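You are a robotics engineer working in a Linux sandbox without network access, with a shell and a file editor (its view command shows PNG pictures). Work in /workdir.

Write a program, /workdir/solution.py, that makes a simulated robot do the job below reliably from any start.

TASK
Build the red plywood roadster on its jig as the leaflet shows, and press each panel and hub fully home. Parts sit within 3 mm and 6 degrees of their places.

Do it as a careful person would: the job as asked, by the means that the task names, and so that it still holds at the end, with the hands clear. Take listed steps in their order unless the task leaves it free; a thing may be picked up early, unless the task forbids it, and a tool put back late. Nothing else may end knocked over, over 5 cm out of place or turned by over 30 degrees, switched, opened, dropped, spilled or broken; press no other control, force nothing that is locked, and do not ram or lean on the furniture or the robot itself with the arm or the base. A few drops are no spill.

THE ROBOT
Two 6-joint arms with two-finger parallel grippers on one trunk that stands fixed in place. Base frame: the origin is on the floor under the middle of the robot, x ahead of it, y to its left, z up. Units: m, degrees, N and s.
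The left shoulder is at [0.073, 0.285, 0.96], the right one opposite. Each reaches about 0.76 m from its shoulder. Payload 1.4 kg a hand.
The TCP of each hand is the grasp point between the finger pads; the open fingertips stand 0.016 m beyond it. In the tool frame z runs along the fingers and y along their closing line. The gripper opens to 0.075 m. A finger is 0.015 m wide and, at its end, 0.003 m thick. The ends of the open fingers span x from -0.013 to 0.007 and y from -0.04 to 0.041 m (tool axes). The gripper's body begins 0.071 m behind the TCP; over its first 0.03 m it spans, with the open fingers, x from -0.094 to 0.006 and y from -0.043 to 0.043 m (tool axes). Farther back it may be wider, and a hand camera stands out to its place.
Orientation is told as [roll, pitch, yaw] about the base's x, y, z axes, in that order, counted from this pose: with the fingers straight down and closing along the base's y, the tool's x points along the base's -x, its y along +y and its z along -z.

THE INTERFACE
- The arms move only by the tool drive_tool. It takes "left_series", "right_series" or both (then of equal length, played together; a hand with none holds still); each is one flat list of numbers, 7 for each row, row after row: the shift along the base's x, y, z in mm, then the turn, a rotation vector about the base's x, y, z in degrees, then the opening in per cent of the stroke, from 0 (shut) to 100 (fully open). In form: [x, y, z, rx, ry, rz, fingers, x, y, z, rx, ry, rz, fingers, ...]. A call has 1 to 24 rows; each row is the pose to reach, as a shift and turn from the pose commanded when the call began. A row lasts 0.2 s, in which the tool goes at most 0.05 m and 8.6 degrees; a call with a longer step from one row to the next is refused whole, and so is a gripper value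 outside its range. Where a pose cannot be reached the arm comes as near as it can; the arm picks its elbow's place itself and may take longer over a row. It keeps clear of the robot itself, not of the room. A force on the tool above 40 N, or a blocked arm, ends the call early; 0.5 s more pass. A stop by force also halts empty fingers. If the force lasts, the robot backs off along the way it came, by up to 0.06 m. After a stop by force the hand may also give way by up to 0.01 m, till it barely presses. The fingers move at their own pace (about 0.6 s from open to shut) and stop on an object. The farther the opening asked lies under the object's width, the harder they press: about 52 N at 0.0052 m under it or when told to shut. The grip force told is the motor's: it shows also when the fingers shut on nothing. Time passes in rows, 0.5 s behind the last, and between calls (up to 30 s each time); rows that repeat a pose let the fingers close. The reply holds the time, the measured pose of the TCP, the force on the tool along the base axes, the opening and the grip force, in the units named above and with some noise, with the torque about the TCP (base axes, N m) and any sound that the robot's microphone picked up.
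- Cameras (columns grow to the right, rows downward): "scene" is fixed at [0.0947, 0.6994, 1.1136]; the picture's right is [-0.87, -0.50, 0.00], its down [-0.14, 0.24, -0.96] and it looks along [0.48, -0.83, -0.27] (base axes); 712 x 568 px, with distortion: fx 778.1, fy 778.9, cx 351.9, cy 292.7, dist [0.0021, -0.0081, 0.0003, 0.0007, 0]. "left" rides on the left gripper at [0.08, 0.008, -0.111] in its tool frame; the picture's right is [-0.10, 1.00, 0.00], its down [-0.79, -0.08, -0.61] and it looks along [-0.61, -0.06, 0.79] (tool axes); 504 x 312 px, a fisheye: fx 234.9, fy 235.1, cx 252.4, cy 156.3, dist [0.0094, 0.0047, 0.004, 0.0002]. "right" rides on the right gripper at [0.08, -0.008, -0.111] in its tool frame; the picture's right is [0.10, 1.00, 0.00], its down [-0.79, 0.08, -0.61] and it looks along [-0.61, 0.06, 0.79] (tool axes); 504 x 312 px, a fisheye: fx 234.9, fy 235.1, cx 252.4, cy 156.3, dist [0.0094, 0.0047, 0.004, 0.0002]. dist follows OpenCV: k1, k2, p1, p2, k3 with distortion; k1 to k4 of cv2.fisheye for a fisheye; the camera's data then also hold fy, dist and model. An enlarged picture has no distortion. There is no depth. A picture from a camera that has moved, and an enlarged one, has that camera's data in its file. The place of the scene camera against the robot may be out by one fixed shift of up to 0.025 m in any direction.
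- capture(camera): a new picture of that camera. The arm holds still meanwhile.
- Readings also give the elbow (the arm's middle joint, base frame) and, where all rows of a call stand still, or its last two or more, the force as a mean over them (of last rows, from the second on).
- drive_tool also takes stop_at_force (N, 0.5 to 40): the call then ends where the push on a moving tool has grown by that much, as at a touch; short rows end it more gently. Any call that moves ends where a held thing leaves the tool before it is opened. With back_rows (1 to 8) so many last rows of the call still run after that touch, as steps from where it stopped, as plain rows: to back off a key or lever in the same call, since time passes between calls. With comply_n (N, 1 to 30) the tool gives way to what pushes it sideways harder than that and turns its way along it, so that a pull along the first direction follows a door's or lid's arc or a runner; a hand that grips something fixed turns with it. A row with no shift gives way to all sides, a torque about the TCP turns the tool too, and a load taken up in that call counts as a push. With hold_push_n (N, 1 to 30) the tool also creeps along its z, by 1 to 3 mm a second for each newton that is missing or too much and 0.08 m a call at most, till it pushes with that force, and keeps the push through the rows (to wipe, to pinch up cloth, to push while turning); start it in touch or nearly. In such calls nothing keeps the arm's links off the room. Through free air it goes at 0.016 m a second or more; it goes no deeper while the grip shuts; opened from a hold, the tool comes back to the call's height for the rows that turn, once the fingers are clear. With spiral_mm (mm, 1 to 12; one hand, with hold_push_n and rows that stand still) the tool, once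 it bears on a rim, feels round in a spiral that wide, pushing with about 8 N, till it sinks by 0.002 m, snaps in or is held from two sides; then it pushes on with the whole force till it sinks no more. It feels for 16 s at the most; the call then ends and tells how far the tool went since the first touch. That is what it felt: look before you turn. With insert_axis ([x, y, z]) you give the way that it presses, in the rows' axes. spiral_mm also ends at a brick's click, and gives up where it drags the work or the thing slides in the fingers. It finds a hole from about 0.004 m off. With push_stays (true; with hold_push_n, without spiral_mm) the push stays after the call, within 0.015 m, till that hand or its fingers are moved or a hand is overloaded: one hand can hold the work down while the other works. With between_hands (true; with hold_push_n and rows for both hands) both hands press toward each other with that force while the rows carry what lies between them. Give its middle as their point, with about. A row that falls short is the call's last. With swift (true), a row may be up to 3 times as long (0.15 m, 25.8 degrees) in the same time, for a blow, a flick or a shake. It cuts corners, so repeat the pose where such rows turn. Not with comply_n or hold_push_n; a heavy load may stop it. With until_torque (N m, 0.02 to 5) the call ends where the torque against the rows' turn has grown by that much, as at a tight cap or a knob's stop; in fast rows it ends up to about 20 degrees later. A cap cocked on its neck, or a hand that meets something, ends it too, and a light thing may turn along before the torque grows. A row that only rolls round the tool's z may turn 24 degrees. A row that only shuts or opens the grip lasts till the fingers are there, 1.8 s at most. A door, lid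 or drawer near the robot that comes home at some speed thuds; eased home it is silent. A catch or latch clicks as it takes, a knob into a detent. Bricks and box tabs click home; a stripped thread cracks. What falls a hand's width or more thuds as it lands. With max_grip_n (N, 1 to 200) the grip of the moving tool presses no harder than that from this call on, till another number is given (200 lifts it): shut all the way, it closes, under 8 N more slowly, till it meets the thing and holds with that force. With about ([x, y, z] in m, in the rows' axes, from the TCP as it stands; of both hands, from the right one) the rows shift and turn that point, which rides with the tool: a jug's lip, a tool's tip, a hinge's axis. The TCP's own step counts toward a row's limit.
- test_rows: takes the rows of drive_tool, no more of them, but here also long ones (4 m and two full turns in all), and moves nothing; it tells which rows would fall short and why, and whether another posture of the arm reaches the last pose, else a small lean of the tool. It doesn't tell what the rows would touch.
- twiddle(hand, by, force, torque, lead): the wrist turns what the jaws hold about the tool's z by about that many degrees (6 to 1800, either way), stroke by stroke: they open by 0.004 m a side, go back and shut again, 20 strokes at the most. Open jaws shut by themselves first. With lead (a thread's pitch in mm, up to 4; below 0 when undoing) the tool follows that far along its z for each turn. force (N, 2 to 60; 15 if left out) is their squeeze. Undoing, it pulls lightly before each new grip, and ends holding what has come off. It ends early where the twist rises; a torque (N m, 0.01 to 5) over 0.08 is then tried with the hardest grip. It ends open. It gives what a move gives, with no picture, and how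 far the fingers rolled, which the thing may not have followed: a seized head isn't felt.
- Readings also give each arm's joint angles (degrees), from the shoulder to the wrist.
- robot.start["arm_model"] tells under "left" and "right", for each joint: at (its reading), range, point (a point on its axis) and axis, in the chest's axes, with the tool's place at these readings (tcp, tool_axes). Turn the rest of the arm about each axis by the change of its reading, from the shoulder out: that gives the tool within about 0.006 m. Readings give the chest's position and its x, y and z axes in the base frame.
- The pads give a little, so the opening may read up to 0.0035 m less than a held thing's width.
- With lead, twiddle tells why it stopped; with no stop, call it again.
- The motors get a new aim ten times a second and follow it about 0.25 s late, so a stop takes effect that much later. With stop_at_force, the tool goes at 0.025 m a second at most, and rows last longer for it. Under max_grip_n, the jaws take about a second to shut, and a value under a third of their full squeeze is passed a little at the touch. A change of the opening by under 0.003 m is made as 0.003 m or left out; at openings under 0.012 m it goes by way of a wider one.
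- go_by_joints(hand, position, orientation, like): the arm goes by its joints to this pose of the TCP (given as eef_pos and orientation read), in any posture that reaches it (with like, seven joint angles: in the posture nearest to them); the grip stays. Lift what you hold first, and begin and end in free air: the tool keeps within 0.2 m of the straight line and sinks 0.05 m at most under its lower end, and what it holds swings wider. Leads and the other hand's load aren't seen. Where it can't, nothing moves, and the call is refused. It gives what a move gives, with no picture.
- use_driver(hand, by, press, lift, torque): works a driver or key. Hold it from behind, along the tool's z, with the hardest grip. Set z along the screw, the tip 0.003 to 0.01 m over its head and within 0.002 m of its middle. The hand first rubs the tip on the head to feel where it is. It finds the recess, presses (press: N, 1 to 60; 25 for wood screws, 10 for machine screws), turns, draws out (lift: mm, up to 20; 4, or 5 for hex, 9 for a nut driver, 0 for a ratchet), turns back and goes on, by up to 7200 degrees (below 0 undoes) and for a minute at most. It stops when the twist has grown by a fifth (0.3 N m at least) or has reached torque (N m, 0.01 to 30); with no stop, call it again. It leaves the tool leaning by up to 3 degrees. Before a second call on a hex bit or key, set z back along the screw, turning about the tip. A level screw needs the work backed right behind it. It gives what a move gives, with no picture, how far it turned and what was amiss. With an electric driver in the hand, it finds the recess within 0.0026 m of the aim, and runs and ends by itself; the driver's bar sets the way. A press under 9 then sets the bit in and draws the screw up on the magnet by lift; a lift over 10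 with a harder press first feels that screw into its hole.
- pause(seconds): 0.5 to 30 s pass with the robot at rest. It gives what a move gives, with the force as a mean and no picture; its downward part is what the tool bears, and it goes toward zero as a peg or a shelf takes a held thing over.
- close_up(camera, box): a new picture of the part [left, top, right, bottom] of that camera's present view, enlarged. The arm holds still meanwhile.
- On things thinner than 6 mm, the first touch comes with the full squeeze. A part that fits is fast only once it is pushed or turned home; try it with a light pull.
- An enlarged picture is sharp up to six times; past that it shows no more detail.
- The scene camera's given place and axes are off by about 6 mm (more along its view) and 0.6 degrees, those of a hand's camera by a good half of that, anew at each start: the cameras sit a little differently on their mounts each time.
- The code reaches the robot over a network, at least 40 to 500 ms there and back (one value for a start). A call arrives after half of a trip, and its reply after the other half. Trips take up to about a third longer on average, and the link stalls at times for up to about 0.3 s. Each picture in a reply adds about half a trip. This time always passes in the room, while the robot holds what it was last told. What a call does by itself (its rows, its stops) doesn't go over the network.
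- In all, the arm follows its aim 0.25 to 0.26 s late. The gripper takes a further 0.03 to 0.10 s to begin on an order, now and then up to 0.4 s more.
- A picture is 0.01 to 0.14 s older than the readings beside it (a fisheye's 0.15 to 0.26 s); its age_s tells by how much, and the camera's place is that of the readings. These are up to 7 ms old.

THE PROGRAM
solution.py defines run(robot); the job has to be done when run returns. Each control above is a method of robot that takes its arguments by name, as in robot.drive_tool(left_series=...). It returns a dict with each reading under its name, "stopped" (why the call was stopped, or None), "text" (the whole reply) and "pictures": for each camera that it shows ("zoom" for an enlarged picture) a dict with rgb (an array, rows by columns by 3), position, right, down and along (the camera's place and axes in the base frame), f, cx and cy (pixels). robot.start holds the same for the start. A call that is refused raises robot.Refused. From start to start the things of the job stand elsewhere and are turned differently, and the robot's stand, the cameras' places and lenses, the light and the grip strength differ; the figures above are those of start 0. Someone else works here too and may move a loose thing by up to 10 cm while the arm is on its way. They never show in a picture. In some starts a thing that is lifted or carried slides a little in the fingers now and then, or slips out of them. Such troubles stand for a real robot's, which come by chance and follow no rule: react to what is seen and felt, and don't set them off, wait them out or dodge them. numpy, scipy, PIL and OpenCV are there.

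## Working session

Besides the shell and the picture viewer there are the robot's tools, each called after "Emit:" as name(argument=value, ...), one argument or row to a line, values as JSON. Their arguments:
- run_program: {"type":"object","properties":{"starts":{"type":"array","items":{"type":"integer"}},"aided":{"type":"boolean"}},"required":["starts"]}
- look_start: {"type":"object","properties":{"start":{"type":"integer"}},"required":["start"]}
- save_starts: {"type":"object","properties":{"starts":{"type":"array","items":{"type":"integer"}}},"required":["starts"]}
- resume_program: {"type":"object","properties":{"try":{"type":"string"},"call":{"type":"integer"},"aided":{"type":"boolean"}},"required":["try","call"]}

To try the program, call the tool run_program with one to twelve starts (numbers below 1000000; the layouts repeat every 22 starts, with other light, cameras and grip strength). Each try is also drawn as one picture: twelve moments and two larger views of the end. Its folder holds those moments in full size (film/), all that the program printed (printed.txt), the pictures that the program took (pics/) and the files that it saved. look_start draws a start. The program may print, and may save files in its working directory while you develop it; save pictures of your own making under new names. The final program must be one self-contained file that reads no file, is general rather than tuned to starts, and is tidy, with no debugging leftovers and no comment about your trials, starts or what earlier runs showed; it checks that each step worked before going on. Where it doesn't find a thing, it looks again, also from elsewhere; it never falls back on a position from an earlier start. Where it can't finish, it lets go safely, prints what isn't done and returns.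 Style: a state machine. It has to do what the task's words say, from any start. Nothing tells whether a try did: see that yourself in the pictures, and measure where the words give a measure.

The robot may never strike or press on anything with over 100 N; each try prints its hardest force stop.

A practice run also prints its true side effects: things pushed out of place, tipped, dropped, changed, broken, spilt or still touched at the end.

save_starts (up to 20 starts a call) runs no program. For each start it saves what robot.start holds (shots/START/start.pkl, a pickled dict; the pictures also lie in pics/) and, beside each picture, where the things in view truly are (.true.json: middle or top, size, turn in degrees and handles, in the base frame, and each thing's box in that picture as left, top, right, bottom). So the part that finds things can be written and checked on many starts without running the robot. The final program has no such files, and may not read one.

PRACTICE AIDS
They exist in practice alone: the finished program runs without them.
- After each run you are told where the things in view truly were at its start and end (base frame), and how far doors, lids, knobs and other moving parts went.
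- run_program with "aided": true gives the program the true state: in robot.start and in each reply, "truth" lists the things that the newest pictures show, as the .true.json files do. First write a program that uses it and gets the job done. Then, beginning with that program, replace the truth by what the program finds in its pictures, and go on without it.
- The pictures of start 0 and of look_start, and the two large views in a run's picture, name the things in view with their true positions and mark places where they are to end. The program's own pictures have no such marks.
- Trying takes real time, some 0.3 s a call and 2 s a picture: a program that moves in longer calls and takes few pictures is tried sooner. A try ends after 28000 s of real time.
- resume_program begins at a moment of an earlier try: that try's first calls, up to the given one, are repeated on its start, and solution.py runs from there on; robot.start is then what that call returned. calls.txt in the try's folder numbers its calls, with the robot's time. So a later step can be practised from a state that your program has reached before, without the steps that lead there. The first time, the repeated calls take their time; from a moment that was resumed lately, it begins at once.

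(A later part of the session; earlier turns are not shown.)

```bash
cd /workdir && cat src/60_arm.py src/80_cell.py
```

```text
# --------------------------------------------------------------------------------------------------------------- arm

STROKE, ROW_SHIFT, ROW_TURN, ROWS = 75.0, 48.0, 8.3, 24
STIFFNESS = np.radians([80, 80, 80, 10, 10, 10]) * 1000
PULSE_GAIN = np.array([0.9, 1.0, 1.0, 0.7, 0.7, 0.7])
PULSE_NOISE = np.array([0.08, 0.14, 0.14, 0.11, 0.11, 0.11])
PLAY, PINCH = (1.2, 0.25), (1, 0, 11)
SMOOTH = np.array([True, False, False, True, True, True])


class Trouble(Exception):
    """A step did not work out."""


def burden(joints):
    """A factor on each joint's friction: the shoulder's grows as the arm leans out."""
    return 1 + np.eye(6)[1] * (0.63 * np.sin(np.radians(np.maximum(joints, -20))) - 0.45)


def camera_pose(picture):
    down = unit(np.asarray(picture["down"], float))
    return frame(unit(np.cross(down, picture["along"])), down, np.asarray(picture["position"]) * 1000)


class Eye:
    """A camera."""

    def __init__(self, rig, name, camera):
        self.rig, self.name, self.camera = rig, name, camera
        self.lens = View(rig.robot.start["pictures"][name], camera)

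    def picture(self, points):
        """A new picture: the whole of it, or enlarged round some points."""
        if points is None:
            return self.rig.call("capture", camera=self.name)["pictures"][self.name]
        pixels, shape = np.clip(self.lens.project(points), 0, self.lens.size), np.array([1, 0.8 if self.name == "scene" else 1])
        half = shape * np.clip((np.ptp(pixels, axis=0) / shape).max() / 2 + 10, self.lens.size[0] / 12, self.lens.size[0] / 3.8)
        middle = np.clip((pixels.min(0) + pixels.max(0)) / 2, half, self.lens.size - half)
        box = np.round(np.r_[middle - half, middle + half]).astype(int).tolist()
        return self.rig.call("close_up", camera=self.name, box=box)["pictures"]["zoom"]

    def view(self, points=None):
        return View(self.picture(points), self.camera)


class Hand:
    """The solid parts of a gripper and its camera, riding on a frame."""

    def __init__(self, tool, side):
        self.tool = tool
        self.fingers = [Body(name, SHAPES[name], carrier=tool) for name in ("finger", "thumb")]
        self.bodies = self.fingers + [Body("palm", SHAPES["palm"], carrier=tool),
                                      Body("mount", SHAPES["mount"], shift(0, 8 * side, 0), tool)]

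    def spread(self, opening):
        for finger, sign in zip(self.fingers, (1, -1)):
            finger.local = shift(0, sign * opening / 2, 0)

    def at(self, pose, opening):
        self.tool.pose = pose
        self.spread(opening)
        return self.bodies


class Arm(Eye):
    """One arm, steered joint by joint. A joint stays behind its aim by a lag, and starts only beyond a threshold."""

    def __init__(self, rig, name):
        self.world, self.name, self.side, start = rig.world, name, SIDES[name], rig.robot.start
        self.joints = self.aim = np.delete(start[name + "_joint angles"], 2)
        self.stand = self.world.add(Body("stand", None))
        self.world.shake(self.stand, shift(SHOULDER * (1, self.side, 1)), (5, 3, 2), 0.5)
        self.linkage = self.world.add(Linkage(self.side, self.stand, self.joints, self.read_pose(start)),
                                      (1.0, 1.0, 1.0), (1.6, 1.6, 1.6))
        self.play = self.world.add(Body("play", None, carrier=self.linkage), *PLAY)
        seat = shift(1, 0, -0.3) @ turn((0.35 * self.side, 0.78, 0))
        self.tool = self.world.add(Body("tool", None, seat, self.play), 0.6, 0.2)
        self.mount = inverse(self.linkage.reading) @ camera_pose(start["pictures"][name])
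        super().__init__(rig, name, self.world.add(Body("camera", None, inverse(seat) @ self.mount, self.tool), 3, 0.4))
        self.jaws = self.world.add(Body("jaws", None, carrier=self.tool))
        self.hand, self.ghost = Hand(self.jaws, self.side), Hand(Body("ghost", None), self.side)
        self.limbs = [Body(name, SHAPES[name]) for name in ("forearm", "wrist")]
        for body in self.hand.bodies + self.limbs:
            self.world.add(body)
        self.lags = np.array([[0.4, 1.5, 0.8, 1.3, 1.0, 0.85], [0.4, 2.2, 1.25, 1.3, 1.0, 0.85]])
        self.thresholds = self.lags + 0.1
        self.opening, self.in_step = STROKE, False
        self.read(start)

    def read_pose(self, reply):
        pose = shift(np.asarray(reply[self.name + "_eef_pos"]) * 1000)
        pose[:3, :3] = Rotation.from_euler("xyz", reply[self.name + "_orientation"], degrees=True).as_matrix()
        return pose @ DOWN

    def read(self, reply):
        joints = np.delete(reply[self.name + "_joint angles"], 2)
        travel = norm(joints - self.joints)
        if travel > 0.15:
            self.world.loosen(self.play, *PLAY, 0.95 * np.exp(-travel / 30))
        self.joints = joints
        self.linkage.read(joints, self.read_pose(reply))
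        self.force = np.asarray(reply.get(self.name + "_mean force", reply[self.name + "_force"]), float)
        self.width = reply[self.name + "_grip_width"] * 1000
        self.hand.spread(self.width)
        for limb, pose in zip(self.limbs, links(self.side, joints + self.linkage.offsets)[2:]):
            limb.local = pose

    @property
    def load(self):
        return [body for body in self.world.carried(self.tool) if body.shape is not None]

    @property
    def solids(self):
        return self.hand.bodies + self.limbs + self.load

    def joints_for(self, pose, body=None):
        """The joints that bring the tool, or a body that it carries, to a pose."""
        end = inverse(self.stand.pose) @ pose @ inverse((body or self.tool).pose) @ self.linkage.pose
        return backward(self.side, end) - self.linkage.offsets

    def tool_at(self, joints):
        return self.stand.pose @ self.linkage.at(joints) @ self.play.local @ self.tool.local

    def phantom(self, joints, opening):
        """The solid parts of the arm and its load, as they would be at some joints."""
        bones = links(self.side, joints + self.linkage.offsets)[2:]
        return (self.ghost.at(self.tool_at(joints), opening)
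                + [Body(limb.name, limb.shape, pose) for limb, pose in zip(self.limbs, bones)]
                + [Body(body.name, body.shape, body.local, self.ghost.tool) for body in self.load])

    def leaning(self, joints, senses):
        """The aim that keeps joints moving each in its sense, or at rest where the sense is 0."""
        return joints + burden(joints) * (self.lags[0] * (senses + 1) + self.lags[1] * (senses - 1)) / 2

    def send(self, aims, **options):
        """Plays aims, one a row, with more rows between those that lie far apart."""
        dense = []
        for start, end in zip([self.aim] + list(aims), aims):
            step = difference(forward(self.side, end), forward(self.side, start))
            count = int(1.1 * max(norm(step[:3]) / ROW_SHIFT, norm(step[3:]) / ROW_TURN)) + 1
            dense += list(np.linspace(start, end, count + 1)[1:])
        for first in range(0, len(dense), ROWS):
            origin, batch = forward(self.side, self.aim), dense[first:first + ROWS]
            rows = [np.r_[difference(forward(self.side, aim), origin), 100 * self.opening / STROKE] for aim in batch]
            reply = self.rig.call("drive_tool", **{self.name + "_series": np.ravel(rows).tolist()}, **options)
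            self.aim = batch[-1]
            if reply["stopped"] or "out of reach" in reply["text"]:
                self.aim, self.in_step = self.joints, False
                raise Trouble(f"the {self.name} arm stopped: {reply['stopped'] or reply['text'].splitlines()[0]}")

    def can_aim(self, aim):
        """Whether the robot would accept an aim, which it does not where that lies in its own body."""
        row = np.r_[difference(forward(self.side, aim), forward(self.side, self.aim)), 100 * self.opening / STROKE]
        return "every row is in reach" in self.rig.call("test_rows", **{self.name + "_series": row.tolist()})["text"]

    def synchronise(self):
        """Makes the aim known again, at the start and after a call that was cut short."""
        pose = forward(self.side, self.joints)
        angles = Rotation.from_matrix((pose @ DOWN)[:3, :3]).as_euler("xyz", degrees=True)
        self.aim = self.joints
        self.rig.call("go_by_joints", hand=self.name, position=(pose[:3, 3] / 1000).tolist(),
                      orientation=angles.tolist(), like=np.insert(self.joints, 2, 0).tolist())
        self.in_step = True

    def grip(self, opening):
        self.opening = float(np.clip(opening, 0, STROKE))
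        self.send([self.aim] * 4)

    def glide(self, path):
        """Follows a path of joints, one a row, leading each joint by its lag."""
        path = np.vstack([self.joints, path])
        moving = np.ptp(path, axis=0) > 0.25
        path = np.where(moving, path, self.joints)
        senses = np.clip(np.diff(path, axis=0) / 0.02, -1, 1)
        aims = [self.leaning(path[0], 0.8 * senses[0])] + list(self.leaning(path[1:], senses))
        self.send(aims + [aims[-1]] * 3 + [self.leaning(path[-1], 0)] * 2)
        learnt = np.flatnonzero((np.abs(senses[-1]) == 1) & (np.ptp(path, axis=0) > 1))
        rows = (senses[-1, learnt] < 0).astype(int)
        missing = ((path[-1] - self.joints) * senses[-1])[learnt]
        self.lags[rows, learnt] = np.clip(self.lags[rows, learnt] + 0.3 * np.clip(missing, -0.6, 0.6), 0, 3.2)

    def path(self, poses, body):
        """The joints that take the tool, or a body that it carries, through some poses."""
        path = self.joints_for(np.array([(body or self.tool).pose, *poses]), body)
        if slack(path[1:]).min() < -3:
            raise Trouble(f"the {self.name} arm cannot reach that far")
        return path[1:] - path[0] + self.joints

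    def move(self, goal, body=None, speed=60):
        """Takes the tool, or a body that it carries, along a straight line to a pose."""
        self.glide(self.path(line((body or self.tool).pose, goal, speed), body))

    def withdraw(self, offset, speed=60):
        """Shifts the tool by an offset, or by as much of it as is within reach."""
        poses = line(self.tool.pose, shift(offset) @ self.tool.pose, speed)
        poses = list(itertools.takewhile(lambda pose: slack(self.joints_for(pose)) > -2, poses))
        if poses:
            self.glide(self.path(poses, None))

    def bearing(self, poses, force, body=None, tolerance=None):
        """The aims that follow poses while the fingertips push with a force. Given a tolerance, the shoulder and the
        elbow, which move in jerks, stay at rest, and the other joints keep to the poses as well as they can."""
        steps, rates = self.path(poses, body) - self.joints, self.linkage.effect(apply(self.tool.pose, PINCH))
        onward = np.linalg.solve(rates, np.r_[unit(force), 0, 0, 0])
        if tolerance is not None:
            effects = whitening(tolerance) @ self.linkage.effect((body or self.tool).pose[:3, 3])
            instead = np.linalg.pinv(effects * SMOOTH) @ effects
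            steps, onward = steps @ instead.T, instead @ onward
        senses = np.clip((np.diff(np.vstack([steps[:1], steps]), axis=0) + 0.2 * onward) / 0.01, -1, 1)
        return list(self.leaning(self.joints + steps, senses) + np.degrees(force @ rates[:3]) / STIFFNESS)

    def relax(self):
        """Takes the load off the joints where they stand."""
        for _ in range(2):
            self.send(np.linspace(self.aim, self.leaning(self.joints, 0), 3)[[1, 2, 2]])

    def nudge(self, steps):
        """Moves some joints a little, by a short pulse beyond their thresholds."""
        start, senses, columns = self.joints, np.sign(steps), np.arange(6)
        rows, rest = (senses < 0).astype(int), self.leaning(start + steps, 0)
        thresholds = self.thresholds[rows, columns]
        pulse = np.where(senses, start + senses * burden(start) * thresholds + steps / PULSE_GAIN, rest)
        self.send([pulse, pulse, rest, rest])
        missing = (start + steps - self.joints) * senses
        missing += 0.08 * (np.abs(self.joints - start) < 0.05) * np.abs(senses)
        self.thresholds[rows, columns] = np.clip(thresholds + 0.5 * missing, 0, self.lags.max(0) + 1)

    def servo(self, goal, tolerance, body=None, tries=8):
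        """Nudges as few joints as will do till a pose is met within a tolerance, which is given as a covariance.
        Tells how many nudges it made."""
        body, scale = body or self.tool, whitening(tolerance)
        for attempt in range(tries + 1):
            error = scale @ difference(goal, body.pose)
            if norm(error) < 1 or attempt == tries:
                return attempt
            effects, options = scale @ self.linkage.effect(body.pose[:3, 3]), []
            for chosen in map(np.array, itertools.product((False, True), repeat=6)):
                if chosen.any():
                    matrix, steps = effects[:, chosen], np.zeros(6)
                    steps[chosen] = np.linalg.solve(matrix.T @ matrix + 0.02 * np.eye(chosen.sum()), matrix.T @ error)
                    noise = np.sum((matrix * (PULSE_NOISE + 0.1 * np.abs(steps))[chosen]) ** 2)
                    options.append((norm(error - effects @ steps) ** 2 + 0.25 * np.log1p(2 * noise), steps))
            steps = min(options, key=lambda option: option[0])[1]
            if np.abs(steps).max() > 1.5:
                self.glide(np.linspace(self.joints, self.joints + steps, 2 + int(np.abs(steps).max() / 2))[1:])
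            else:
                self.nudge(steps)

    def view(self, points=None):
        picture = self.picture(points)
        self.world.loosen(self.play, *PLAY, 0.99)
        self.linkage.read(self.joints, camera_pose(picture) @ inverse(self.mount))
        return View(picture, self.camera)


class Rig:
    """The robot with its two arms."""

    def __init__(self, robot, world):
        self.robot, self.world, self.snapped = robot, world, False
        self.arms = [Arm(self, name) for name in SIDES]
        camera = Body("camera", None, camera_pose(robot.start["pictures"]["scene"]))
        self.overseer = Eye(self, "scene", world.add(camera, 14, 0.6))

    def other(self, arm):
        return self.arms[arm is self.arms[0]]

    def call(self, control, **arguments):
        try:
            reply = getattr(self.robot, control)(**arguments)
        except self.robot.Refused as refusal:
            raise Trouble(f"{control} was refused: {refusal}") from None
        self.snapped |= "snap" in reply["text"]
        if "time" in reply:
            for arm in self.arms:
                arm.read(reply)
        return reply
# -------------------------------------------------------------------------------------------------------------- cell

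REST = np.array([0, -10, 72, 68, 90, 0.0])
OUTLOOKS = [(390, 340, 1000, 0), (420, 340, 1010, 22), (400, 200, 990, 20), (430, 430, 970, 12), (480, 260, 960, 35)]
GOOD_FIT, ROOM = 0.45, 30.0


def report(*words):
    print(*words)


class Cell:
    """The robot in its workplace: free travel, and looking at things."""

    def __init__(self, robot):
        self.world = World()
        self.rig = Rig(robot, self.world)
        self.found = {}

    def obstacles(self, *exempt):
        """Everything but the arms, what they hold, and some more bodies."""
        riding = [body for arm in self.rig.arms for body in arm.solids]
        return [body for body in self.world.scene if body not in riding and body not in exempt]

    def travel(self, arm, goal):
        """Takes an arm through free air to some joints, by a bow that keeps it clear, and slowly where it is narrow."""
        if slack(goal) < -3:
            raise Trouble(f"the {arm.name} arm cannot reach that far")
        if not arm.in_step:
            arm.synchronise()
        obstacles = self.obstacles() + self.rig.other(arm).solids
        shares = (1 - np.cos(np.linspace(0, np.pi, int(np.abs(goal - arm.joints).max() / 2.2) + 9)))[:, None] / 2
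        homeward = REST - (arm.joints + goal) / 2
        bows = [-lift * np.eye(6)[1] for lift in (0, 4, 8, 14, 22)] + [share * homeward for share in (0.4, 0.7, 1)]

        def gap(joints):
            return clearance(arm.phantom(joints, arm.width), obstacles, ROOM)

        first, last, best = gap(arm.joints), gap(goal), (np.inf,)
        for bow in bows:
            ahead = np.clip((shares - 0.12) / 0.76, 0, 1) if bow.any() else shares
            path = arm.joints + ahead * (goal - arm.joints) + bow * np.minimum(1, 4 * np.minimum(shares, 1 - shares))
            lengths = norm(np.diff([arm.tool_at(joints)[:3, 3] for joints in path], axis=0))
            run = np.r_[0, np.cumsum(lengths)]
            wanted = np.minimum(first + 0.3 * run, last + 0.3 * (run[-1] - run)).clip(0, ROOM) - 3
            lack, gaps = 100.0 * (slack(path).min() < min(slack(goal), slack(arm.joints), 1) - 1), []
            for joints, want in zip(path, wanted):
                if lack < best[0]:
                    gaps.append(gap(joints))
                    lack = max(lack, (want - gaps[-1]) * (1 + 3 * (gaps[-1] < 3)))
            if lack < best[0]:
                best = lack, path, lengths, np.maximum(gaps[1:], 0)
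            if lack <= 0:
                break
        lack, path, lengths, gaps = best
        report("  travel", arm.name, round(lack, 1), gaps.min().round(1))
        rows = np.r_[0, np.cumsum(np.maximum(lengths / (8 + 1.2 * gaps), np.abs(np.diff(path, axis=0)).max(1) / 5))]
        moments = np.linspace(0, rows[-1], int(rows[-1]) + 3)[1:]
        arm.glide(np.transpose([np.interp(moments, rows, joint) for joint in path.T]))

    def rest(self, arm):
        if np.abs(arm.joints - REST).max() > 4:
            self.travel(arm, REST)

    def recognise(self, views, anchor, bodies=None, least=GOOD_FIT):
        """Matches a body to views, and takes the result over if it is good."""
        fit = self.world.match(views, anchor, bodies)
        fit.good = fit.quality - 0.012 * np.clip(fit.surprise - 10, 0, 20) >= least and fit.support >= 12
        if fit.good:
            self.world.accept(fit)
        return fit

    def group(self, body):
        return [body] + [member for member in self.world.carried(body) if member.shape is not None]

    def calibrate(self, arm):
        """Finds how the camera sits on its mount, from the fingers that it sees."""
        for opening, depth in ((STROKE, -30), (34, -12)):
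            arm.grip(opening)
            corners = [(7, side * (opening / 2 + 8), z) for side in (-1, 1) for z in (FINGERTIP + 3, depth)]
            self.recognise([arm.view(apply(arm.tool.pose, corners))], arm.jaws, arm.hand.fingers, 0.35)

    def suppose(self, kind, pose):
        body = self.world.add(Body(kind, SHAPES[kind], pose), (12, 12, 0.5), (0.1, 0.1, 4))
        for name, local in POCKETS[kind]:
            self.world.add(Body(name, SHAPES[name], local, body), *(STANDING if "rack" in kind else LYING))
        return body

    def compare(self, view, kind, pose):
        """The better match to a view of a thing at a pose or turned half round, and the pose that this gives."""
        trials = []
        for half_turn in (0, 180):
            body = self.suppose(kind, pose @ turn(half_turn * Z))
            fit = self.world.match([view], body, self.group(body))
            trials.append((fit, view.camera.pose @ fit.seen))
            self.world.remove(body)
        fit, seen = max(trials, key=lambda trial: trial[0].quality * min(trial[0].support, 30))
        return fit, shift(*seen[:2, 3], TABLE_HEIGHT) @ turn(heading(seen[:, 0]) * Z)

    def discover(self, arm, view, kind):
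        """Looks for a thing on the table in a wide view, and makes sure of it in an enlarged one."""
        look = LOOKS[kind]
        for spot in places(colour_map(view, self.world.scene, look.height), look.size, look.inside, look.outside, 3):
            fit, pose = self.compare(view, kind, spot)
            if fit.quality > 0.5 and fit.support > 0.7 * look.support:
                corners = [(u, v, 20) for u, v in np.array(rectangle(-0.6, 0.6, -0.6, 0.6)) * look.size]
                fit, pose = self.compare(arm.view(apply(pose, corners)), kind, pose)
                report("  discover", kind, round(fit.quality, 2), round(fit.support), pose[:2, 3])
                if fit.quality > 0.55 and fit.support > 2 * look.support:
                    fit.anchor = self.found[kind] = self.suppose(kind, pose)
                    self.world.accept(fit)
                    return

    def survey(self):
        """Finds the jig, the racks and the covers, from as many outlooks as it takes."""
        for number, (x, y, z, tilt) in enumerate(OUTLOOKS):
            for arm in self.rig.arms[::-1]:
                if number == 0 or len(self.found) < len(LOOKS):
                    self.travel(arm, arm.joints_for(shift(x, y * arm.side, z) @ turn(-tilt * Y) @ DOWN))
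                    arm.grip(12)
                    view = arm.view()
                    for body in self.found.values():
                        self.recognise([view], body, self.group(body), 0.55)
                    for kind in LOOKS:
                        if kind not in self.found and (kind == "jig" or "jig" in self.found):
                            self.discover(arm, view, kind)
                if number == 0:
                    self.calibrate(arm)
        if len(self.found) < len(LOOKS):
            raise Trouble("not found: " + ", ".join(kind for kind in LOOKS if kind not in self.found))
        for arm in self.rig.arms:
            self.rest(arm)
        for body in self.found.values():
            points = np.vstack([member.probes for member in self.group(body)])
            self.recognise([self.rig.overseer.view(self.widened(points, 12))], body, self.group(body), 0.55)

    def widened(self, points, margin):
        return np.vstack([points + sign * margin * axis for sign in (-1, 1) for axis in (X, Y, Z)])
```

```bash
cd /workdir && cat src/70_planner.py; cat dev/wrap.py
```

```text
# ----------------------------------------------------------------------------------------------------------- planner

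FINGERTIP = 16.0


class Place:
    """Where a part belongs on the car. It goes in along way, and at each gate, so many mm from home, has to find a
    slot by moving along an axis. It may be let go at loose mm. The last push leans toward the middle of the jig."""

    def __init__(self, name, kind, position, way, gates, loose, flips=(), spins=1):
        self.name, self.kind, self.way, self.gates, self.entry, self.loose = name, kind, way, gates, gates[0][0], loose
        self.level = way @ Z == 0
        self.push = unit(way - 0.2 * Z if self.level else way - 0.12 * np.sign(position[1]) * Y)
        self.poses = [shift(*position) @ turn(180 * flip) @ turn(360 * k / spins * Y)
                      for flip in (0 * Z, *flips) for k in range(spins)]


def leaflet():
    """The places in the order of the leaflet's steps; within a step, the tail's come first."""
    corners = [(f"{end} {hand}", x, side) for end, x in zip(("rear", "front"), AXLES[::-1])
               for hand, side in SIDES.items()]
    crossing = [(36, Y), (14, X), (5, X)]
    return ([Place(f"{hand} side", "side", (0, side * TRACK, 0), -Z, [(20, Y), (11, X)], 2)
             for hand, side in SIDES.items()]
            + [Place("rear wall", "wall", (REAR_WALL_X, 0, 0), -Z, crossing, 2, [Z]),
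               Place("front wall", "wall", (FRONT_WALL_X, 0, 0), -Z, crossing, 2, [Z]),
               Place("tailboard", "tailboard", (TAILBOARD_X, 0, 0), -Z, crossing, 2),
               Place("radiator", "radiator", (RADIATOR_X, 0, 0), -Z, crossing, 2),
               Place("rear deck", "rear deck", (76, 0, 47), -Z, [(8, X)], 1),
               Place("engine cover", "engine cover", (-69.5, 0, 47), -Z, [(8, X)], 1),
               Place("windscreen", "windscreen", (WINDSCREEN_X, 0, 0), -Z, [(40, Y), (18, X), (5, X)], 2)]
            + [Place(f"{name} wheel", "wheel", (x, side * 47.2, AXLE_HEIGHT), -side * Y, [(15.3, X)], 2, [Z], 36)
               for name, x, side in corners]
            + [Place(f"{name} hub", "hub", (x, side * 53.4, AXLE_HEIGHT), -side * Y, [(9.1, X)], 6.2, [Z], 2)
               for name, x, side in corners])


class Grasp:
    """A pose of the tool in a part's frame, with the part's width there and the opening to come at it with.
    Where the part turns as the fingers shut, the tool comes at it in another pose."""

    def __init__(self, pose, width, play, cost, approach=None):
        self.pose, self.width, self.opening, self.cost = pose, width, min(width + 2 * play, STROKE), cost
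        self.approach = pose if approach is None else approach


def grasps(spot, axis, width, depth, play, cost=0.0, about=-Z, angles=range(-70, 71, 5)):
    """The grasps that close along an axis on a spot, with the fingertips by a depth beyond it."""
    for angle, sign in itertools.product(angles, (1, -1)):
        along = apply(turn(angle * axis), about)
        pose = frame(np.cross(sign * axis, along), sign * axis, spot) @ shift(-1, 0, depth - FINGERTIP)
        yield Grasp(pose, width, play, cost)


def rim_grasps(radius, depth, slants):
    for angle in range(0, 360, 30):
        out = apply(turn(angle * Y), Z)
        for slant in slants:
            yield from grasps(radius * out, Y, 6, depth, 6, abs(slant) / 60, -out, [slant])


def panel_grasps(tab):
    return [*grasps((0, 0, 48.5), Y, 2 * tab, 3, 6), *grasps((0, 0, 43), X, 6, 5, 6, 1.0, angles=range(-60, 61, 15))]


def side_grasps():
    found = [grasp for x, z in ((-85, 26), (-54, 26), (-25, 26), (0, 24), (61, 26), (88, 26))
             for grasp in grasps((x, 0, z), Y, 6, 6, 6, abs(x) / 40, angles=range(-60, 61, 10))]
    for first, second in itertools.pairwise(STATIONS):
        middle = (first + second) / 2
        found += grasps((middle, 0, 30), X, second - first - 6.4, 5, 1.6, 1.5 + abs(middle) / 40)
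    return found


def cover_grasps(middle, end):
    square = [*grasps((middle, 0, 0), Y, 56, 4, 6), *grasps((middle, 0, 0), Y, 56, 4, 6, about=Z)]
    askew = [Grasp(grasp.pose, 56, 10, 2 + abs(skew) / 8, turn(skew * Z) @ grasp.pose)
             for grasp in square[:len(square) // 2] for skew in (-32, -24, -16, -8, 8, 16, 24, 32)]
    return [*square, *askew, *grasps((end, 0, 0), Z, 6, 5, 6, 1.0, -np.sign(end) * X, range(-60, 61, 20))]


def touches(spot, push, width):
    """Poses in which both fingertips, a width apart, bear on a face round a spot."""
    corners = np.array([(5.5, 0, FINGERTIP), (7, 0, FINGERTIP - 1.5), (-4, 0, FINGERTIP), (-7, 0, FINGERTIP - 1.5)])
    for angle, lean in itertools.product(range(0, 360, 15), range(-70, 71, 10)):
        axis = apply(turn(angle * push), X)
        pose = frame(np.cross(axis, apply(turn(lean * axis), push)), axis, spot)
        yield Grasp(pose @ shift(-corners[np.argmax(apply(pose, corners) @ push)]), width, 0, 0.0)


GRASPS = {
    "side": side_grasps(),
    "wall": panel_grasps(15),
    "radiator": panel_grasps(10),
    "tailboard": panel_grasps(6),
    "windscreen": [*grasps((0, 0, 73), Y, 67.5, 3, 6), *grasps((0, 0, 80), X, 6, 4, 6, 0.5, angles=range(-60, 61, 15))],
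    "engine cover": cover_grasps(2, -38),
    "rear deck": cover_grasps(-1, 33),
    "wheel": list(rim_grasps(21, 5, range(-55, 56, 5))),
    "hub": list(rim_grasps(9.5, 3.5, range(-60, 61, 5))),
}


def posture_cost(joints, tools):
    """How awkward postures are: near a limit, with the wrist folded or with the fingers far from upright."""
    margin = slack(joints)
    tilt = np.degrees(np.arccos(np.clip(-tools[..., 2, 2], -1, 1)))
    cost = 25 / np.maximum(margin + 2, 1) + ((joints[..., 4] - 90) / 45) ** 2 + (tilt / 50) ** 2
    return np.where(margin > 1, cost, np.inf)


class Hold:
    """An arm's grasp on a part at a pose."""

    def __init__(self, arm, grasp, pose, cost):
        self.arm, self.grasp, self.pose, self.cost = arm, grasp, pose, cost


class Site:
    """Where a part is to be held: at any of some poses, with room for the hand at some offsets from there.
    The fingers come open to take it, or else hold it and are to let go with some play. They may have to push there."""

    def __init__(self, poses, offsets, obstacles, play=None, push=None):
        self.poses, self.offsets, self.obstacles, self.play = np.array(poses), offsets, obstacles, play
        self.push, self.gaps = push, {}

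    def tool(self, grasp):
        return grasp.approach if self.play is None else grasp.pose

    def costs(self, arm, choices):
        tools = self.poses @ np.array([self.tool(grasp) for grasp in choices])[:, None]
        costs = np.max([posture_cost(backward(arm.side, shift(offset) @ tools), tools) for offset in self.offsets], 0)
        return costs if self.push is None else costs + norm(np.cross(tools[..., :3, 2], self.push)) ** 2

    def crowding(self, arm, grasp, pose):
        tool = pose @ self.tool(grasp)
        key = arm.name, np.round(tool + 0.0123, 1).tobytes()
        if key not in self.gaps:
            gap, opening = 6.0, grasp.opening if self.play is None else grasp.width + 2 * self.play
            for offset in self.offsets:
                gap = clearance(arm.ghost.at(shift(offset) @ tool, opening), self.obstacles, gap)
            self.gaps[key] = gap
        return 4 / (self.gaps[key] + 0.7) if self.gaps[key] > 0.3 else np.inf

    def holds(self, arm, choices, count, source=None):
        """The best holds here; given a source with one pose, only with grasps that also serve there."""
        costs = self.costs(arm, choices) + [[grasp.cost] for grasp in choices]
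        costs = costs + source.costs(arm, choices) if source else costs
        found, tried, taken = [], len(self.gaps), set()
        for index in np.argsort(costs, axis=None)[:np.isfinite(costs).sum()]:
            row, column = divmod(index, len(self.poses))
            if len(self.gaps) > tried + 300 or len(found) >= count and costs[row, column] > found[count - 1].cost - 0.6:
                break
            grasp, pose = choices[row], self.poses[column]
            if row in taken:
                continue
            cost = costs[row, column] + (source.crowding(arm, grasp, source.poses[0]) if source else 0)
            cost += self.crowding(arm, grasp, pose) if np.isfinite(cost) else 0
            if np.isfinite(cost):
                taken.add(row)
                found = sorted(found + [Hold(arm, grasp, pose, cost)], key=lambda hold: hold.cost)
        return found[:count]


def meeting_poses():
    turns = Rotation.random(3000, random_state=0).as_matrix()
    spots = np.array(list(itertools.product((390, 440, 490), (-60, 0, 60), (910, 950))), float)
    poses = np.tile(np.eye(4), (len(turns), 1, 1))
    poses[:, :3, :3], poses[:, :3, 3] = turns, spots[np.arange(len(poses)) % len(spots)]
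    return poses


MEETING_POSES, HANDOVER_COST, BACK_OFF = meeting_poses(), 3.0, 50.0


def meeting(part, given, taken, obstacles):
    """The best hold in the air for one arm to take a part from the other, if the two grasps leave each other room."""
    pair, gap = (given, taken), 20.0
    for backs in ((0, 0), (0, 20), (20, 0), (0, BACK_OFF), (BACK_OFF, 0)):
        gap = clearance(*[hold.arm.ghost.at(hold.grasp.pose @ shift(0, 0, -back), hold.grasp.opening)
                          for hold, back in zip(pair, backs)], gap)
    if gap < 6:
        return None
    poses = MEETING_POSES @ shift(-(given.grasp.pose[:3, 3] + taken.grasp.pose[:3, 3]) / 2)
    costs = 40 / gap + sum(Site(poses, [0 * Z], []).costs(hold.arm, [hold.grasp])[0] for hold in pair)
    for index in np.argsort(costs)[:min(12, np.isfinite(costs).sum())]:
        bones, bodies, free = [], [Body(part.name, part.shape, poses[index])], True
        for hold in pair:
            tool = poses[index] @ hold.grasp.pose
            free &= slack(backward(hold.arm.side, tool @ shift(0, 0, -BACK_OFF))) > 5
            joints = links(hold.arm.side, backward(hold.arm.side, tool))[2:5, :3, 3]
            bones.append(np.vstack([np.linspace(a, b, 8) for a, b in itertools.pairwise(joints)]))
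            bodies += hold.arm.ghost.at(tool, hold.grasp.opening)
        if free and norm(bones[0][:, None] - bones[1]).min() > 130 and clearance(bodies, obstacles, 30) >= 30:
            return Hold(taken.arm, taken.grasp, poses[index], costs[index] + HANDOVER_COST)
    return None


def route_cost(route):
    return sum(hold.cost for hold in route) if route and all(route) else np.inf


def handovers(part, starts, ends, obstacles, limit=40):
    """Routes from some holds to others of the other arm, over a meeting in the air."""

    def promise(pair):
        first, second = (apply(hold.grasp.pose, (-30, 0, -60)) for hold in pair)
        return pair[0].cost + pair[1].cost + ((max(norm(first - second), 1) - 170) / 45) ** 2

    pairs = sorted(itertools.product(starts, ends), key=promise)
    routes = [[start, meeting(part, start, end, obstacles), end] for start, end in pairs[:limit]]
    return sorted(filter(all, routes), key=route_cost)


def best_route(rig, part, source, target, held=None):
    """The holds by which a part gets from its source, or from a present hold, to its target."""
    choices, routes = GRASPS[part.name], []
    for arm in [held.arm] if held else rig.arms:
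        for end in target.holds(arm, [held.grasp] if held else choices, 1, source):
            routes.append([held or Hold(arm, end.grasp, part.pose, 0), end])
    for steps, bar in ((1, 11), (2, 30)):
        if min(map(route_cost, routes), default=np.inf) < bar:
            break
        for arm in [held.arm] if held else rig.arms:
            starts, other = [held] if held else source.holds(arm, choices, 8), rig.other(arm)
            ends = target.holds(other if steps == 1 else arm, choices, 60) if starts else []
            if steps == 1:
                routes += handovers(part, starts, ends, target.obstacles)[:1]
            elif ends:
                middles = [Hold(other, grasp, None, grasp.cost) for grasp in choices[::max(1, len(choices) // 150) | 1]]
                for first in handovers(part, starts, middles, target.obstacles)[:5]:
                    for second in handovers(part, first[2:], ends, target.obstacles, 15)[:1]:
                        routes.append(first[:2] + second[1:])
    return min(routes, key=route_cost, default=None)


# ================================================================ development wrapper
import pickle, sys, types, os, time, traceback, json
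np.set_printoptions(precision=2, suppress=True, linewidth=200)
_m = types.ModuleType('solmod'); sys.modules['solmod'] = _m
for _k, _v in list(globals().items()):
    if isinstance(_v, type) and _v.__module__ == Body.__module__ and _v.__module__ != 'builtins' or _k in ('Body','Shape'):
        setattr(_m, _k, _v)
_CLS = {k: v for k, v in globals().items() if isinstance(v, type) and getattr(v, '__module__', 0) == Body.__module__ and not k.startswith('_')}
class _Proxy:
    def __init__(s, r, n): s.r, s.n, s.start, s.Refused, s.t = r, n, r.start, r.Refused, 0
    def __getattr__(s, name):
        def f(**k):
            r = getattr(s.r, name)(**k); s.n += 1; s.t = r.get('time', s.t); s.last = r
            extra = [l for l in r['text'].splitlines() if not l.startswith(('time', 'left_', 'right_', 'chest', 'taken')) and 'f, cx and cy' not in l and 'joints allow' not in l and not l.startswith('stops so')]
            if (extra or r['stopped']) and extra != ['every row is in reach']: log('!!', name, r['stopped'], extra)
            return r
        return f
class _P(pickle.Pickler):
    def persistent_id(s, o):
        if isinstance(o, _Proxy): return ('robot',)
        if isinstance(o, type) and _CLS.get(o.__name__) is o: return ('cls', o.__name__)
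        if isinstance(o, np.ndarray) and o.ndim == 3 and o.size > 100000 and not OPT.get('dump'): return ('none',)
        if isinstance(o, Shape):
            for k, v in SHAPES.items():
                if v is o: return ('shape', k)
class _U(pickle.Unpickler):
    def persistent_load(s, p):
        return None if p[0] == 'none' else _R if p[0] == 'robot' else SHAPES[p[1]] if p[0] == 'shape' else _CLS[p[1]]
_LOG = open('log.txt', 'w'); _T0 = time.time(); _DATA = []
def log(*w):
    _LOG.write('[%d %.0fs] ' % (_R.n, time.time() - _T0) + ' '.join(('%.2f' % x) if isinstance(x, float) else str(x) for x in w) + '\n'); _LOG.flush()
def _overlay(view, scene, bodies, im, col):
    o = view.camera.pose[:3, 3]; sc = im.shape[1] / view.size[0]
    pts = np.vstack([apply(b.pose, b.shape.points[::2]) for b in bodies]); px = view.project(pts); k = view.shows(px, 0)
    pts, px = pts[k], px[k]; k = cast(scene, o, unit(pts - o))[0] > norm(pts - o) - .4
    for u, v in px[k]: cv2.circle(im, (int(((u + .5) * sc - .5) * 16), int(((v + .5) * sc - .5) * 16)), 10, col, -1, cv2.LINE_AA, 4)
_vinit = View.__init__
def _vi(s, picture, camera):
    _vinit(s, picture, camera); s.n = _R.n
View.__init__ = _vi
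_rec = Cell.recognise
def _recognise(s, views, anchor, bodies=None, *a, **k):
    before = inverse(views[0].camera.pose) @ anchor.pose; t = time.time()
    if OPT.get('dump'): _P(open('m%04d_%s.pkl' % (_R.n, anchor.name[:5].replace(' ', '')), 'wb')).dump((s.world, views, anchor, bodies))
    fit = _rec(s, views, anchor, bodies, *a, **k)
    d = np.zeros(6); sd = d
    if fit.doubt is not None:
        ab = shift(fit.pivot); d = difference(fit.camera.pose @ fit.seen @ inverse(before) @ inverse(fit.camera.pose) @ ab, ab); sd = np.sqrt(np.diag(fit.doubt))
    log('  see', anchor.name, 'F' if views[0].bend is not None else 'S' if views[0].camera.carrier is None else 'Z', 'q%.2f s%.0f m%.0f' % (fit.quality, fit.support, fit.surprise), '' if fit.good else 'BAD', d.round(1))
    arm = ([a for a in s.rig.arms if a.camera is views[0].camera] + [None])[0]
    if fit.good and arm: _DATA.append((_R.n, arm.name, anchor.name, arm.joints.copy(), arm.linkage.reading.copy(), inverse(arm.linkage.reading) @ arm.tool.pose, fit.seen, arm.camera.local.copy()))
    for v in views:
        if not hasattr(v, 'im'): v.im = cv2.resize(np.clip(v.rgb[:, :, ::-1], 0, 255).astype('u1'), None, fx=1.6 if v.bend is not None else 1, fy=1.6 if v.bend is not None else 1, interpolation=cv2.INTER_CUBIC)
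        _overlay(v, s.world.scene, bodies or [anchor], v.im, (255, 0, 255) if not fit.good else (0, 255, 255) if anchor.carrier is None else (0, 255, 0))
        cv2.imwrite('v%04d.jpg' % v.n, v.im)
    return fit
Cell.recognise = _recognise
_servo = Arm.servo
def _sv(s, goal, tol, body=None, *a, **k):
    n = _R.n; e0 = difference(goal, (body or s.tool).pose); r = _servo(s, goal, tol, body, *a, **k)
    log('  servo', s.name[0], e0.round(1), '->', difference(goal, (body or s.tool).pose).round(1), 'n', _R.n - n); return r
Arm.servo = _sv
_send = Arm.send
def _sd(s, aims, **k):
    q0 = s.joints; _send(s, aims, **k); _DATA.append((_R.n, s.name, 'send', q0, np.array(aims), s.joints, s.force))
Arm.send = _sd
def report(*w): log(*w); OPT.get('quiet') or print(*w)
def save(s): _P(open('ck%04d.pkl' % _R.n, 'wb')).dump((_R.n, s)); log('STATE', s.state, s.place.name if getattr(s, 'place', None) else '', 't=%.0f' % _R.t)
_run = run
def run(robot):
    global _R
    _R = _Proxy(robot, 0); job = None
    try:
        if OPT.get('ck'):
            n, job = _U(open(OPT['ck'], 'rb')).load(); _R.n = n
            for a in job.rig.arms: a.lens.camera = a.camera
        else: job = Job(_R)
        step = Job.step
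        def st(s):
            save(s)
            if OPT.get('until') and eval(OPT['until']): raise SystemExit
            step(s)
        Job.step = st
        if 'experiment' in globals(): experiment(job)
        else: job.run()
    except SystemExit: pass
    except Exception: log(traceback.format_exc()); print(traceback.format_exc().splitlines()[-1][:200])
    if job: _P(open('ck%04d_end.pkl' % _R.n, 'wb')).dump((_R.n, job))
    pickle.dump(_DATA, open('data.pkl', 'wb')); log('END'); print('calls', _R.n, 'real %.0f' % (time.time() - _T0), 'sim', _R.t)
```

```bash
cd /workdir && cat dev/sum.sh; dev/sum.sh runs/028_start8 runs/028_start3 runs/028_start5 | cut -c1-260; tail -45 runs/028_start8/log.txt | cut -c1-200
```

```text
#!/bin/bash
# compact summary of runs: pushes per part, troubles
for r in "$@"; do echo "## $r"; python3 - $r <<'P'
import sys,re
out='';
for l in open(sys.argv[1]+'/log.txt'):
    if not l.strip(): continue
    n=l.split()[0][1:];b=l.split('] ',1)[-1].strip()
    if b.startswith('== push '): w=b.split();out+=' %s%s'%(w[2],'*' if w[3]=='True' else '') if w[3]=='True' else '.'
    elif re.match(r"== [a-z ]+ [\d.]+ \[",b) and 'hub' not in b.split()[2:3] and not b.startswith(('== hold','== press')): out+='\n%5s %s %s'%(n,re.match(r"== ([a-z ]+) [\d.]+",b).group(0)[3:],''.join(x[0] for x in re.findall(r"'(\w+)'",b)))
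    elif b.startswith('swept'): out+='~'
    elif b.startswith('STATE press_'): out+=' ['+b.split()[1][6:]+']'
    elif b.startswith('== final'): m=re.search(r'(True|False) (True|False) (.*)',b); out+=' =>'+('' if m.group(1)=='True' else 'UNSEEN')+re.sub(r'\s+',' ',m.group(3))
    elif b.startswith('TROUBLE') or 'Error' in b or 'Trouble:' in b: out+='\n      !! %s %s\n'%(n,b[:130])
    elif b.startswith('!!') and 'thud' in b: out+=' THUD@'+n
print(out.strip('\n'))
P
done
## runs/028_start8
   33 left side 5.40 ll 10* =>[-0. 0. 0. 0.1 0. -0. ]
   98 right side 9.70 ll~ 10* =>[ 0. 0. 0. 0. 0. -0.]
  154 rear wall 4.60 rr~~.. 20* =>[ 0. 0. -0. 0. 0. 0.]
  219 front wall 5.40 ll.. 20* =>[ 0. 0. -0. 0. 0. 0.]
  285 tailboard 4.60 rr~~~~~~~~~.. 20* =>[ 0. -0. -0. 0. 0. 0.]
  386 radiator 4.00 ll. 15* =>[ 0. 0. 0. 0. -0. -0.1]
  454 rear deck 4.60 rr. 15* =>[-0. 0.1 0.1 0.1 0. -0.2]
  501 engine cover 3.50 rr~.... 32* =>[ 0. 0. 0.1 0. -0.1 0.1]
  567 windscreen 5.80 ll.. 20* =>[ 0. -0. 0. -0. 0.1 0.2]
  628 rear left wheel 4.50 rr~ =>[ 0.2 -0.1 -0.5 0. -0.7 -0.1]
  737 rear right wheel 3.50 rr~ =>[-0.3 -0.5 -1. 0.1 -2.3 0.1]
  789 front left wheel 3.20 rr =>[-0.1 0.2 -0.7 -0.1 0. -0. ]
  834 front right wheel 3.10 rr~ =>[-0.4 0. -0.9 0. 0.8 0. ]
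  883 rear left hub 7.20 rr =>[-0.4 5.5 -0.2 -8.4 -0.1 -0.2] [hub].. =>[ 0.2 2.6 0.2 0.6 -0.3 -0.2] [hub].. =>[ 0.2 2.7 0.2 0.1 -0.1 -0.1] [hub]... =>[ 0.1 3. 0.2 0.2 -0.2 -1.1]
 1057 rear right hub 6.10 rr
      !! run_path>.Trouble: <run_path>.Trouble: the fingers missed the hub
## runs/028_start3
   33 left side 3.90 ll~ 10* =>[0. 0. 0. 0. 0. 0.]
   89 right side 5.70 ll... 26* =>[-0. -0. -0. 0. 0. 0.]
  145 rear wall 3.50 rr 10* =>[-0. 0. -0. -0. 0. -0.]
  201 front wall 4.40 ll~~~. 15* =>[-0. -0. -0. -0. 0.1 0.1]
  263 tailboard 3.70 rr.. 20* =>[ 0. -0. 0. -0. -0. -0.]
  320 radiator 3.80 ll~. 15* =>[ 0. 0. -0. -0. 0. -0.]
  380 rear deck 3.20 rr~ 10* =>[-0. -0. 0.1 -0. 0. 0.1]
  430 engine cover 2.50 rr~...... 47* =>[-0. 0. 0.1 -0. -0.1 0. ]
  500 windscreen 4.70 ll
      !! run_path>.Trouble: <run_path>.Trouble: the left arm stopped: stopped in row 4 (left hand): the held thing left the tool; the commanded pose is now th
## runs/028_start5
   33 left side 5.00 ll~.... 32* =>[-0. -0. 0. 0.1 0. -0. ]
   99 right side 7.50 ll~~....... =>[ 0.2 0.1 1. 0.4 0.8 -0. ] [again]. 15* =>[-0. -0.1 0. -0. 0. -0. ]
  209 rear wall 3.60 rr.. 20* =>[ 0. -0. -0. 0. 0. -0.]
  270 front wall 5.50 ll~. 15* =>[ 0. 0. -0. 0. 0. 0.]
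  340 tailboard 4.30 rr~~.. 20* =>[ 0. -0. -0. 0. -0. 0.]
  414 radiator 4.00 ll~.. 20* =>[-0. 0. -0. 0.1 0. 0. ]
  473 rear deck 3.40 rr~... 26* =>[ 0. -0. 0.1 0. 0. -0. ]
  531 engine cover 2.70 rr..... 39* =>[-0. -0. 0.1 0. -0. -0.1]
  587 windscreen 5.70 ll~~~~~~~~~~
      !! run_path>.Trouble: <run_path>.Trouble: the windscreen does not go in
[1055 1457s]   see hub F q0.89 s45 m1  [ 0.1  1.5 -0.   2.  -0.7 -0.2]
[1056 1458s]   see chassis S q0.84 s1939 m6  [-0.5 -0.   0.  -0.  -0.  -0.8]
[1056 1458s]   see hub S q0.00 s0 m0 BAD [0. 0. 0. 0. 0. 0.]
[1057 1459s]   see chassis Z q0.69 s138 m5  [ 0.2 -0.   0.4 -0.  -0.1  0.3]
[1057 1459s]   see hub Z q0.98 s107 m2  [-0.2  0.5  0.4 -2.   0.5 -1. ]
[1057 1459s] == final rear left hub True False [ 0.1  3.   0.2  0.2 -0.2 -1.1]
[1057 1459s] STATE choose rear left hub t=1410
[1057 1460s] == rear right hub 6.10 ['right', 'right']
[1057 1460s] STATE pick rear right hub t=1410
[1057 1461s]   travel left 0.00 13.90
[1059 1464s]   travel right 0.00 30.00
[1061 1467s]   see wheel rack F q0.93 s89 m0  [-0.   1.6 -0.7 -0.   0.  -0.1]
[1061 1467s]   see hub F q0.79 s18 m0  [ 0.1 -0.1 -0.   0.  -0.1 -0. ]
[1062 1468s]   see wheel rack S q0.94 s119 m1  [ 0.  -1.4 -0.   0.  -0.  -0.1]
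[1062 1468s]   see hub S q0.95 s59 m0  [-0.  -0.  -0.  -0.2  0.1  0. ]
[1063 1468s]   see wheel rack Z q0.83 s55 m1  [-0.2 -0.3  0.2  0.   0.  -0. ]
[1063 1468s]   see hub Z q0.83 s58 m0  [-0.  -0.1  0.1 -0.1 -0.  -0. ]
[1072 1479s]   servo r [-29.6 -22.5 -46.4  -6.    7.9  -1.2] -> [-14.1 -17.7 -37.9  -4.8   5.9  -1.4] n 8
[1074 1481s]   see wheel rack S q0.94 s118 m0  [-0. -0.  0.  0.  0.  0.]
[1074 1481s]   see hub S q0.95 s59 m0  [-0.   0.  -0.  -0.2  0.  -0. ]
[1075 1482s]   see wheel rack Z q0.83 s65 m2  [ 0.2  0.4 -0.3 -0.   0.1  0.3]
[1075 1482s]   see hub Z q0.82 s53 m0  [-0.  -0.1  0.  -0.1  0.  -0.1]
[1083 1491s]   servo r [-20.8 -15.  -39.9  -4.6   6.1  -0.4] -> [-14.8 -12.8 -37.3  -4.1   5.9  -1. ] n 8
[1084 1492s] == width 0.00 6
[1084 1492s] Traceback (most recent call last):
  File "solution.py", line 2047, in run
    else: job.run()
          ~~~~~~~^^
  File "solution.py", line 1616, in run
    self.step()
    ~~~~~~~~~^^
  File "solution.py", line 2044, in st
    step(s)
    ~~~~^^^
  File "solution.py", line 1619, in step
    self.state = getattr(self, self.state)()
                 ~~~~~~~~~~~~~~~~~~~~~~~~~^^
  File "solution.py", line 1721, in pick
    self.take(self.route[0], -Z, holder)
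    ~~~~~~~~~^^^^^^^^^^^^^^^^^^^^^^^^^^^
  File "solution.py", line 1709, in take
    raise Trouble(f"the fingers missed the {part.name}")
<run_path>.Trouble: the fingers missed the hub

[1084 1492s] END
```

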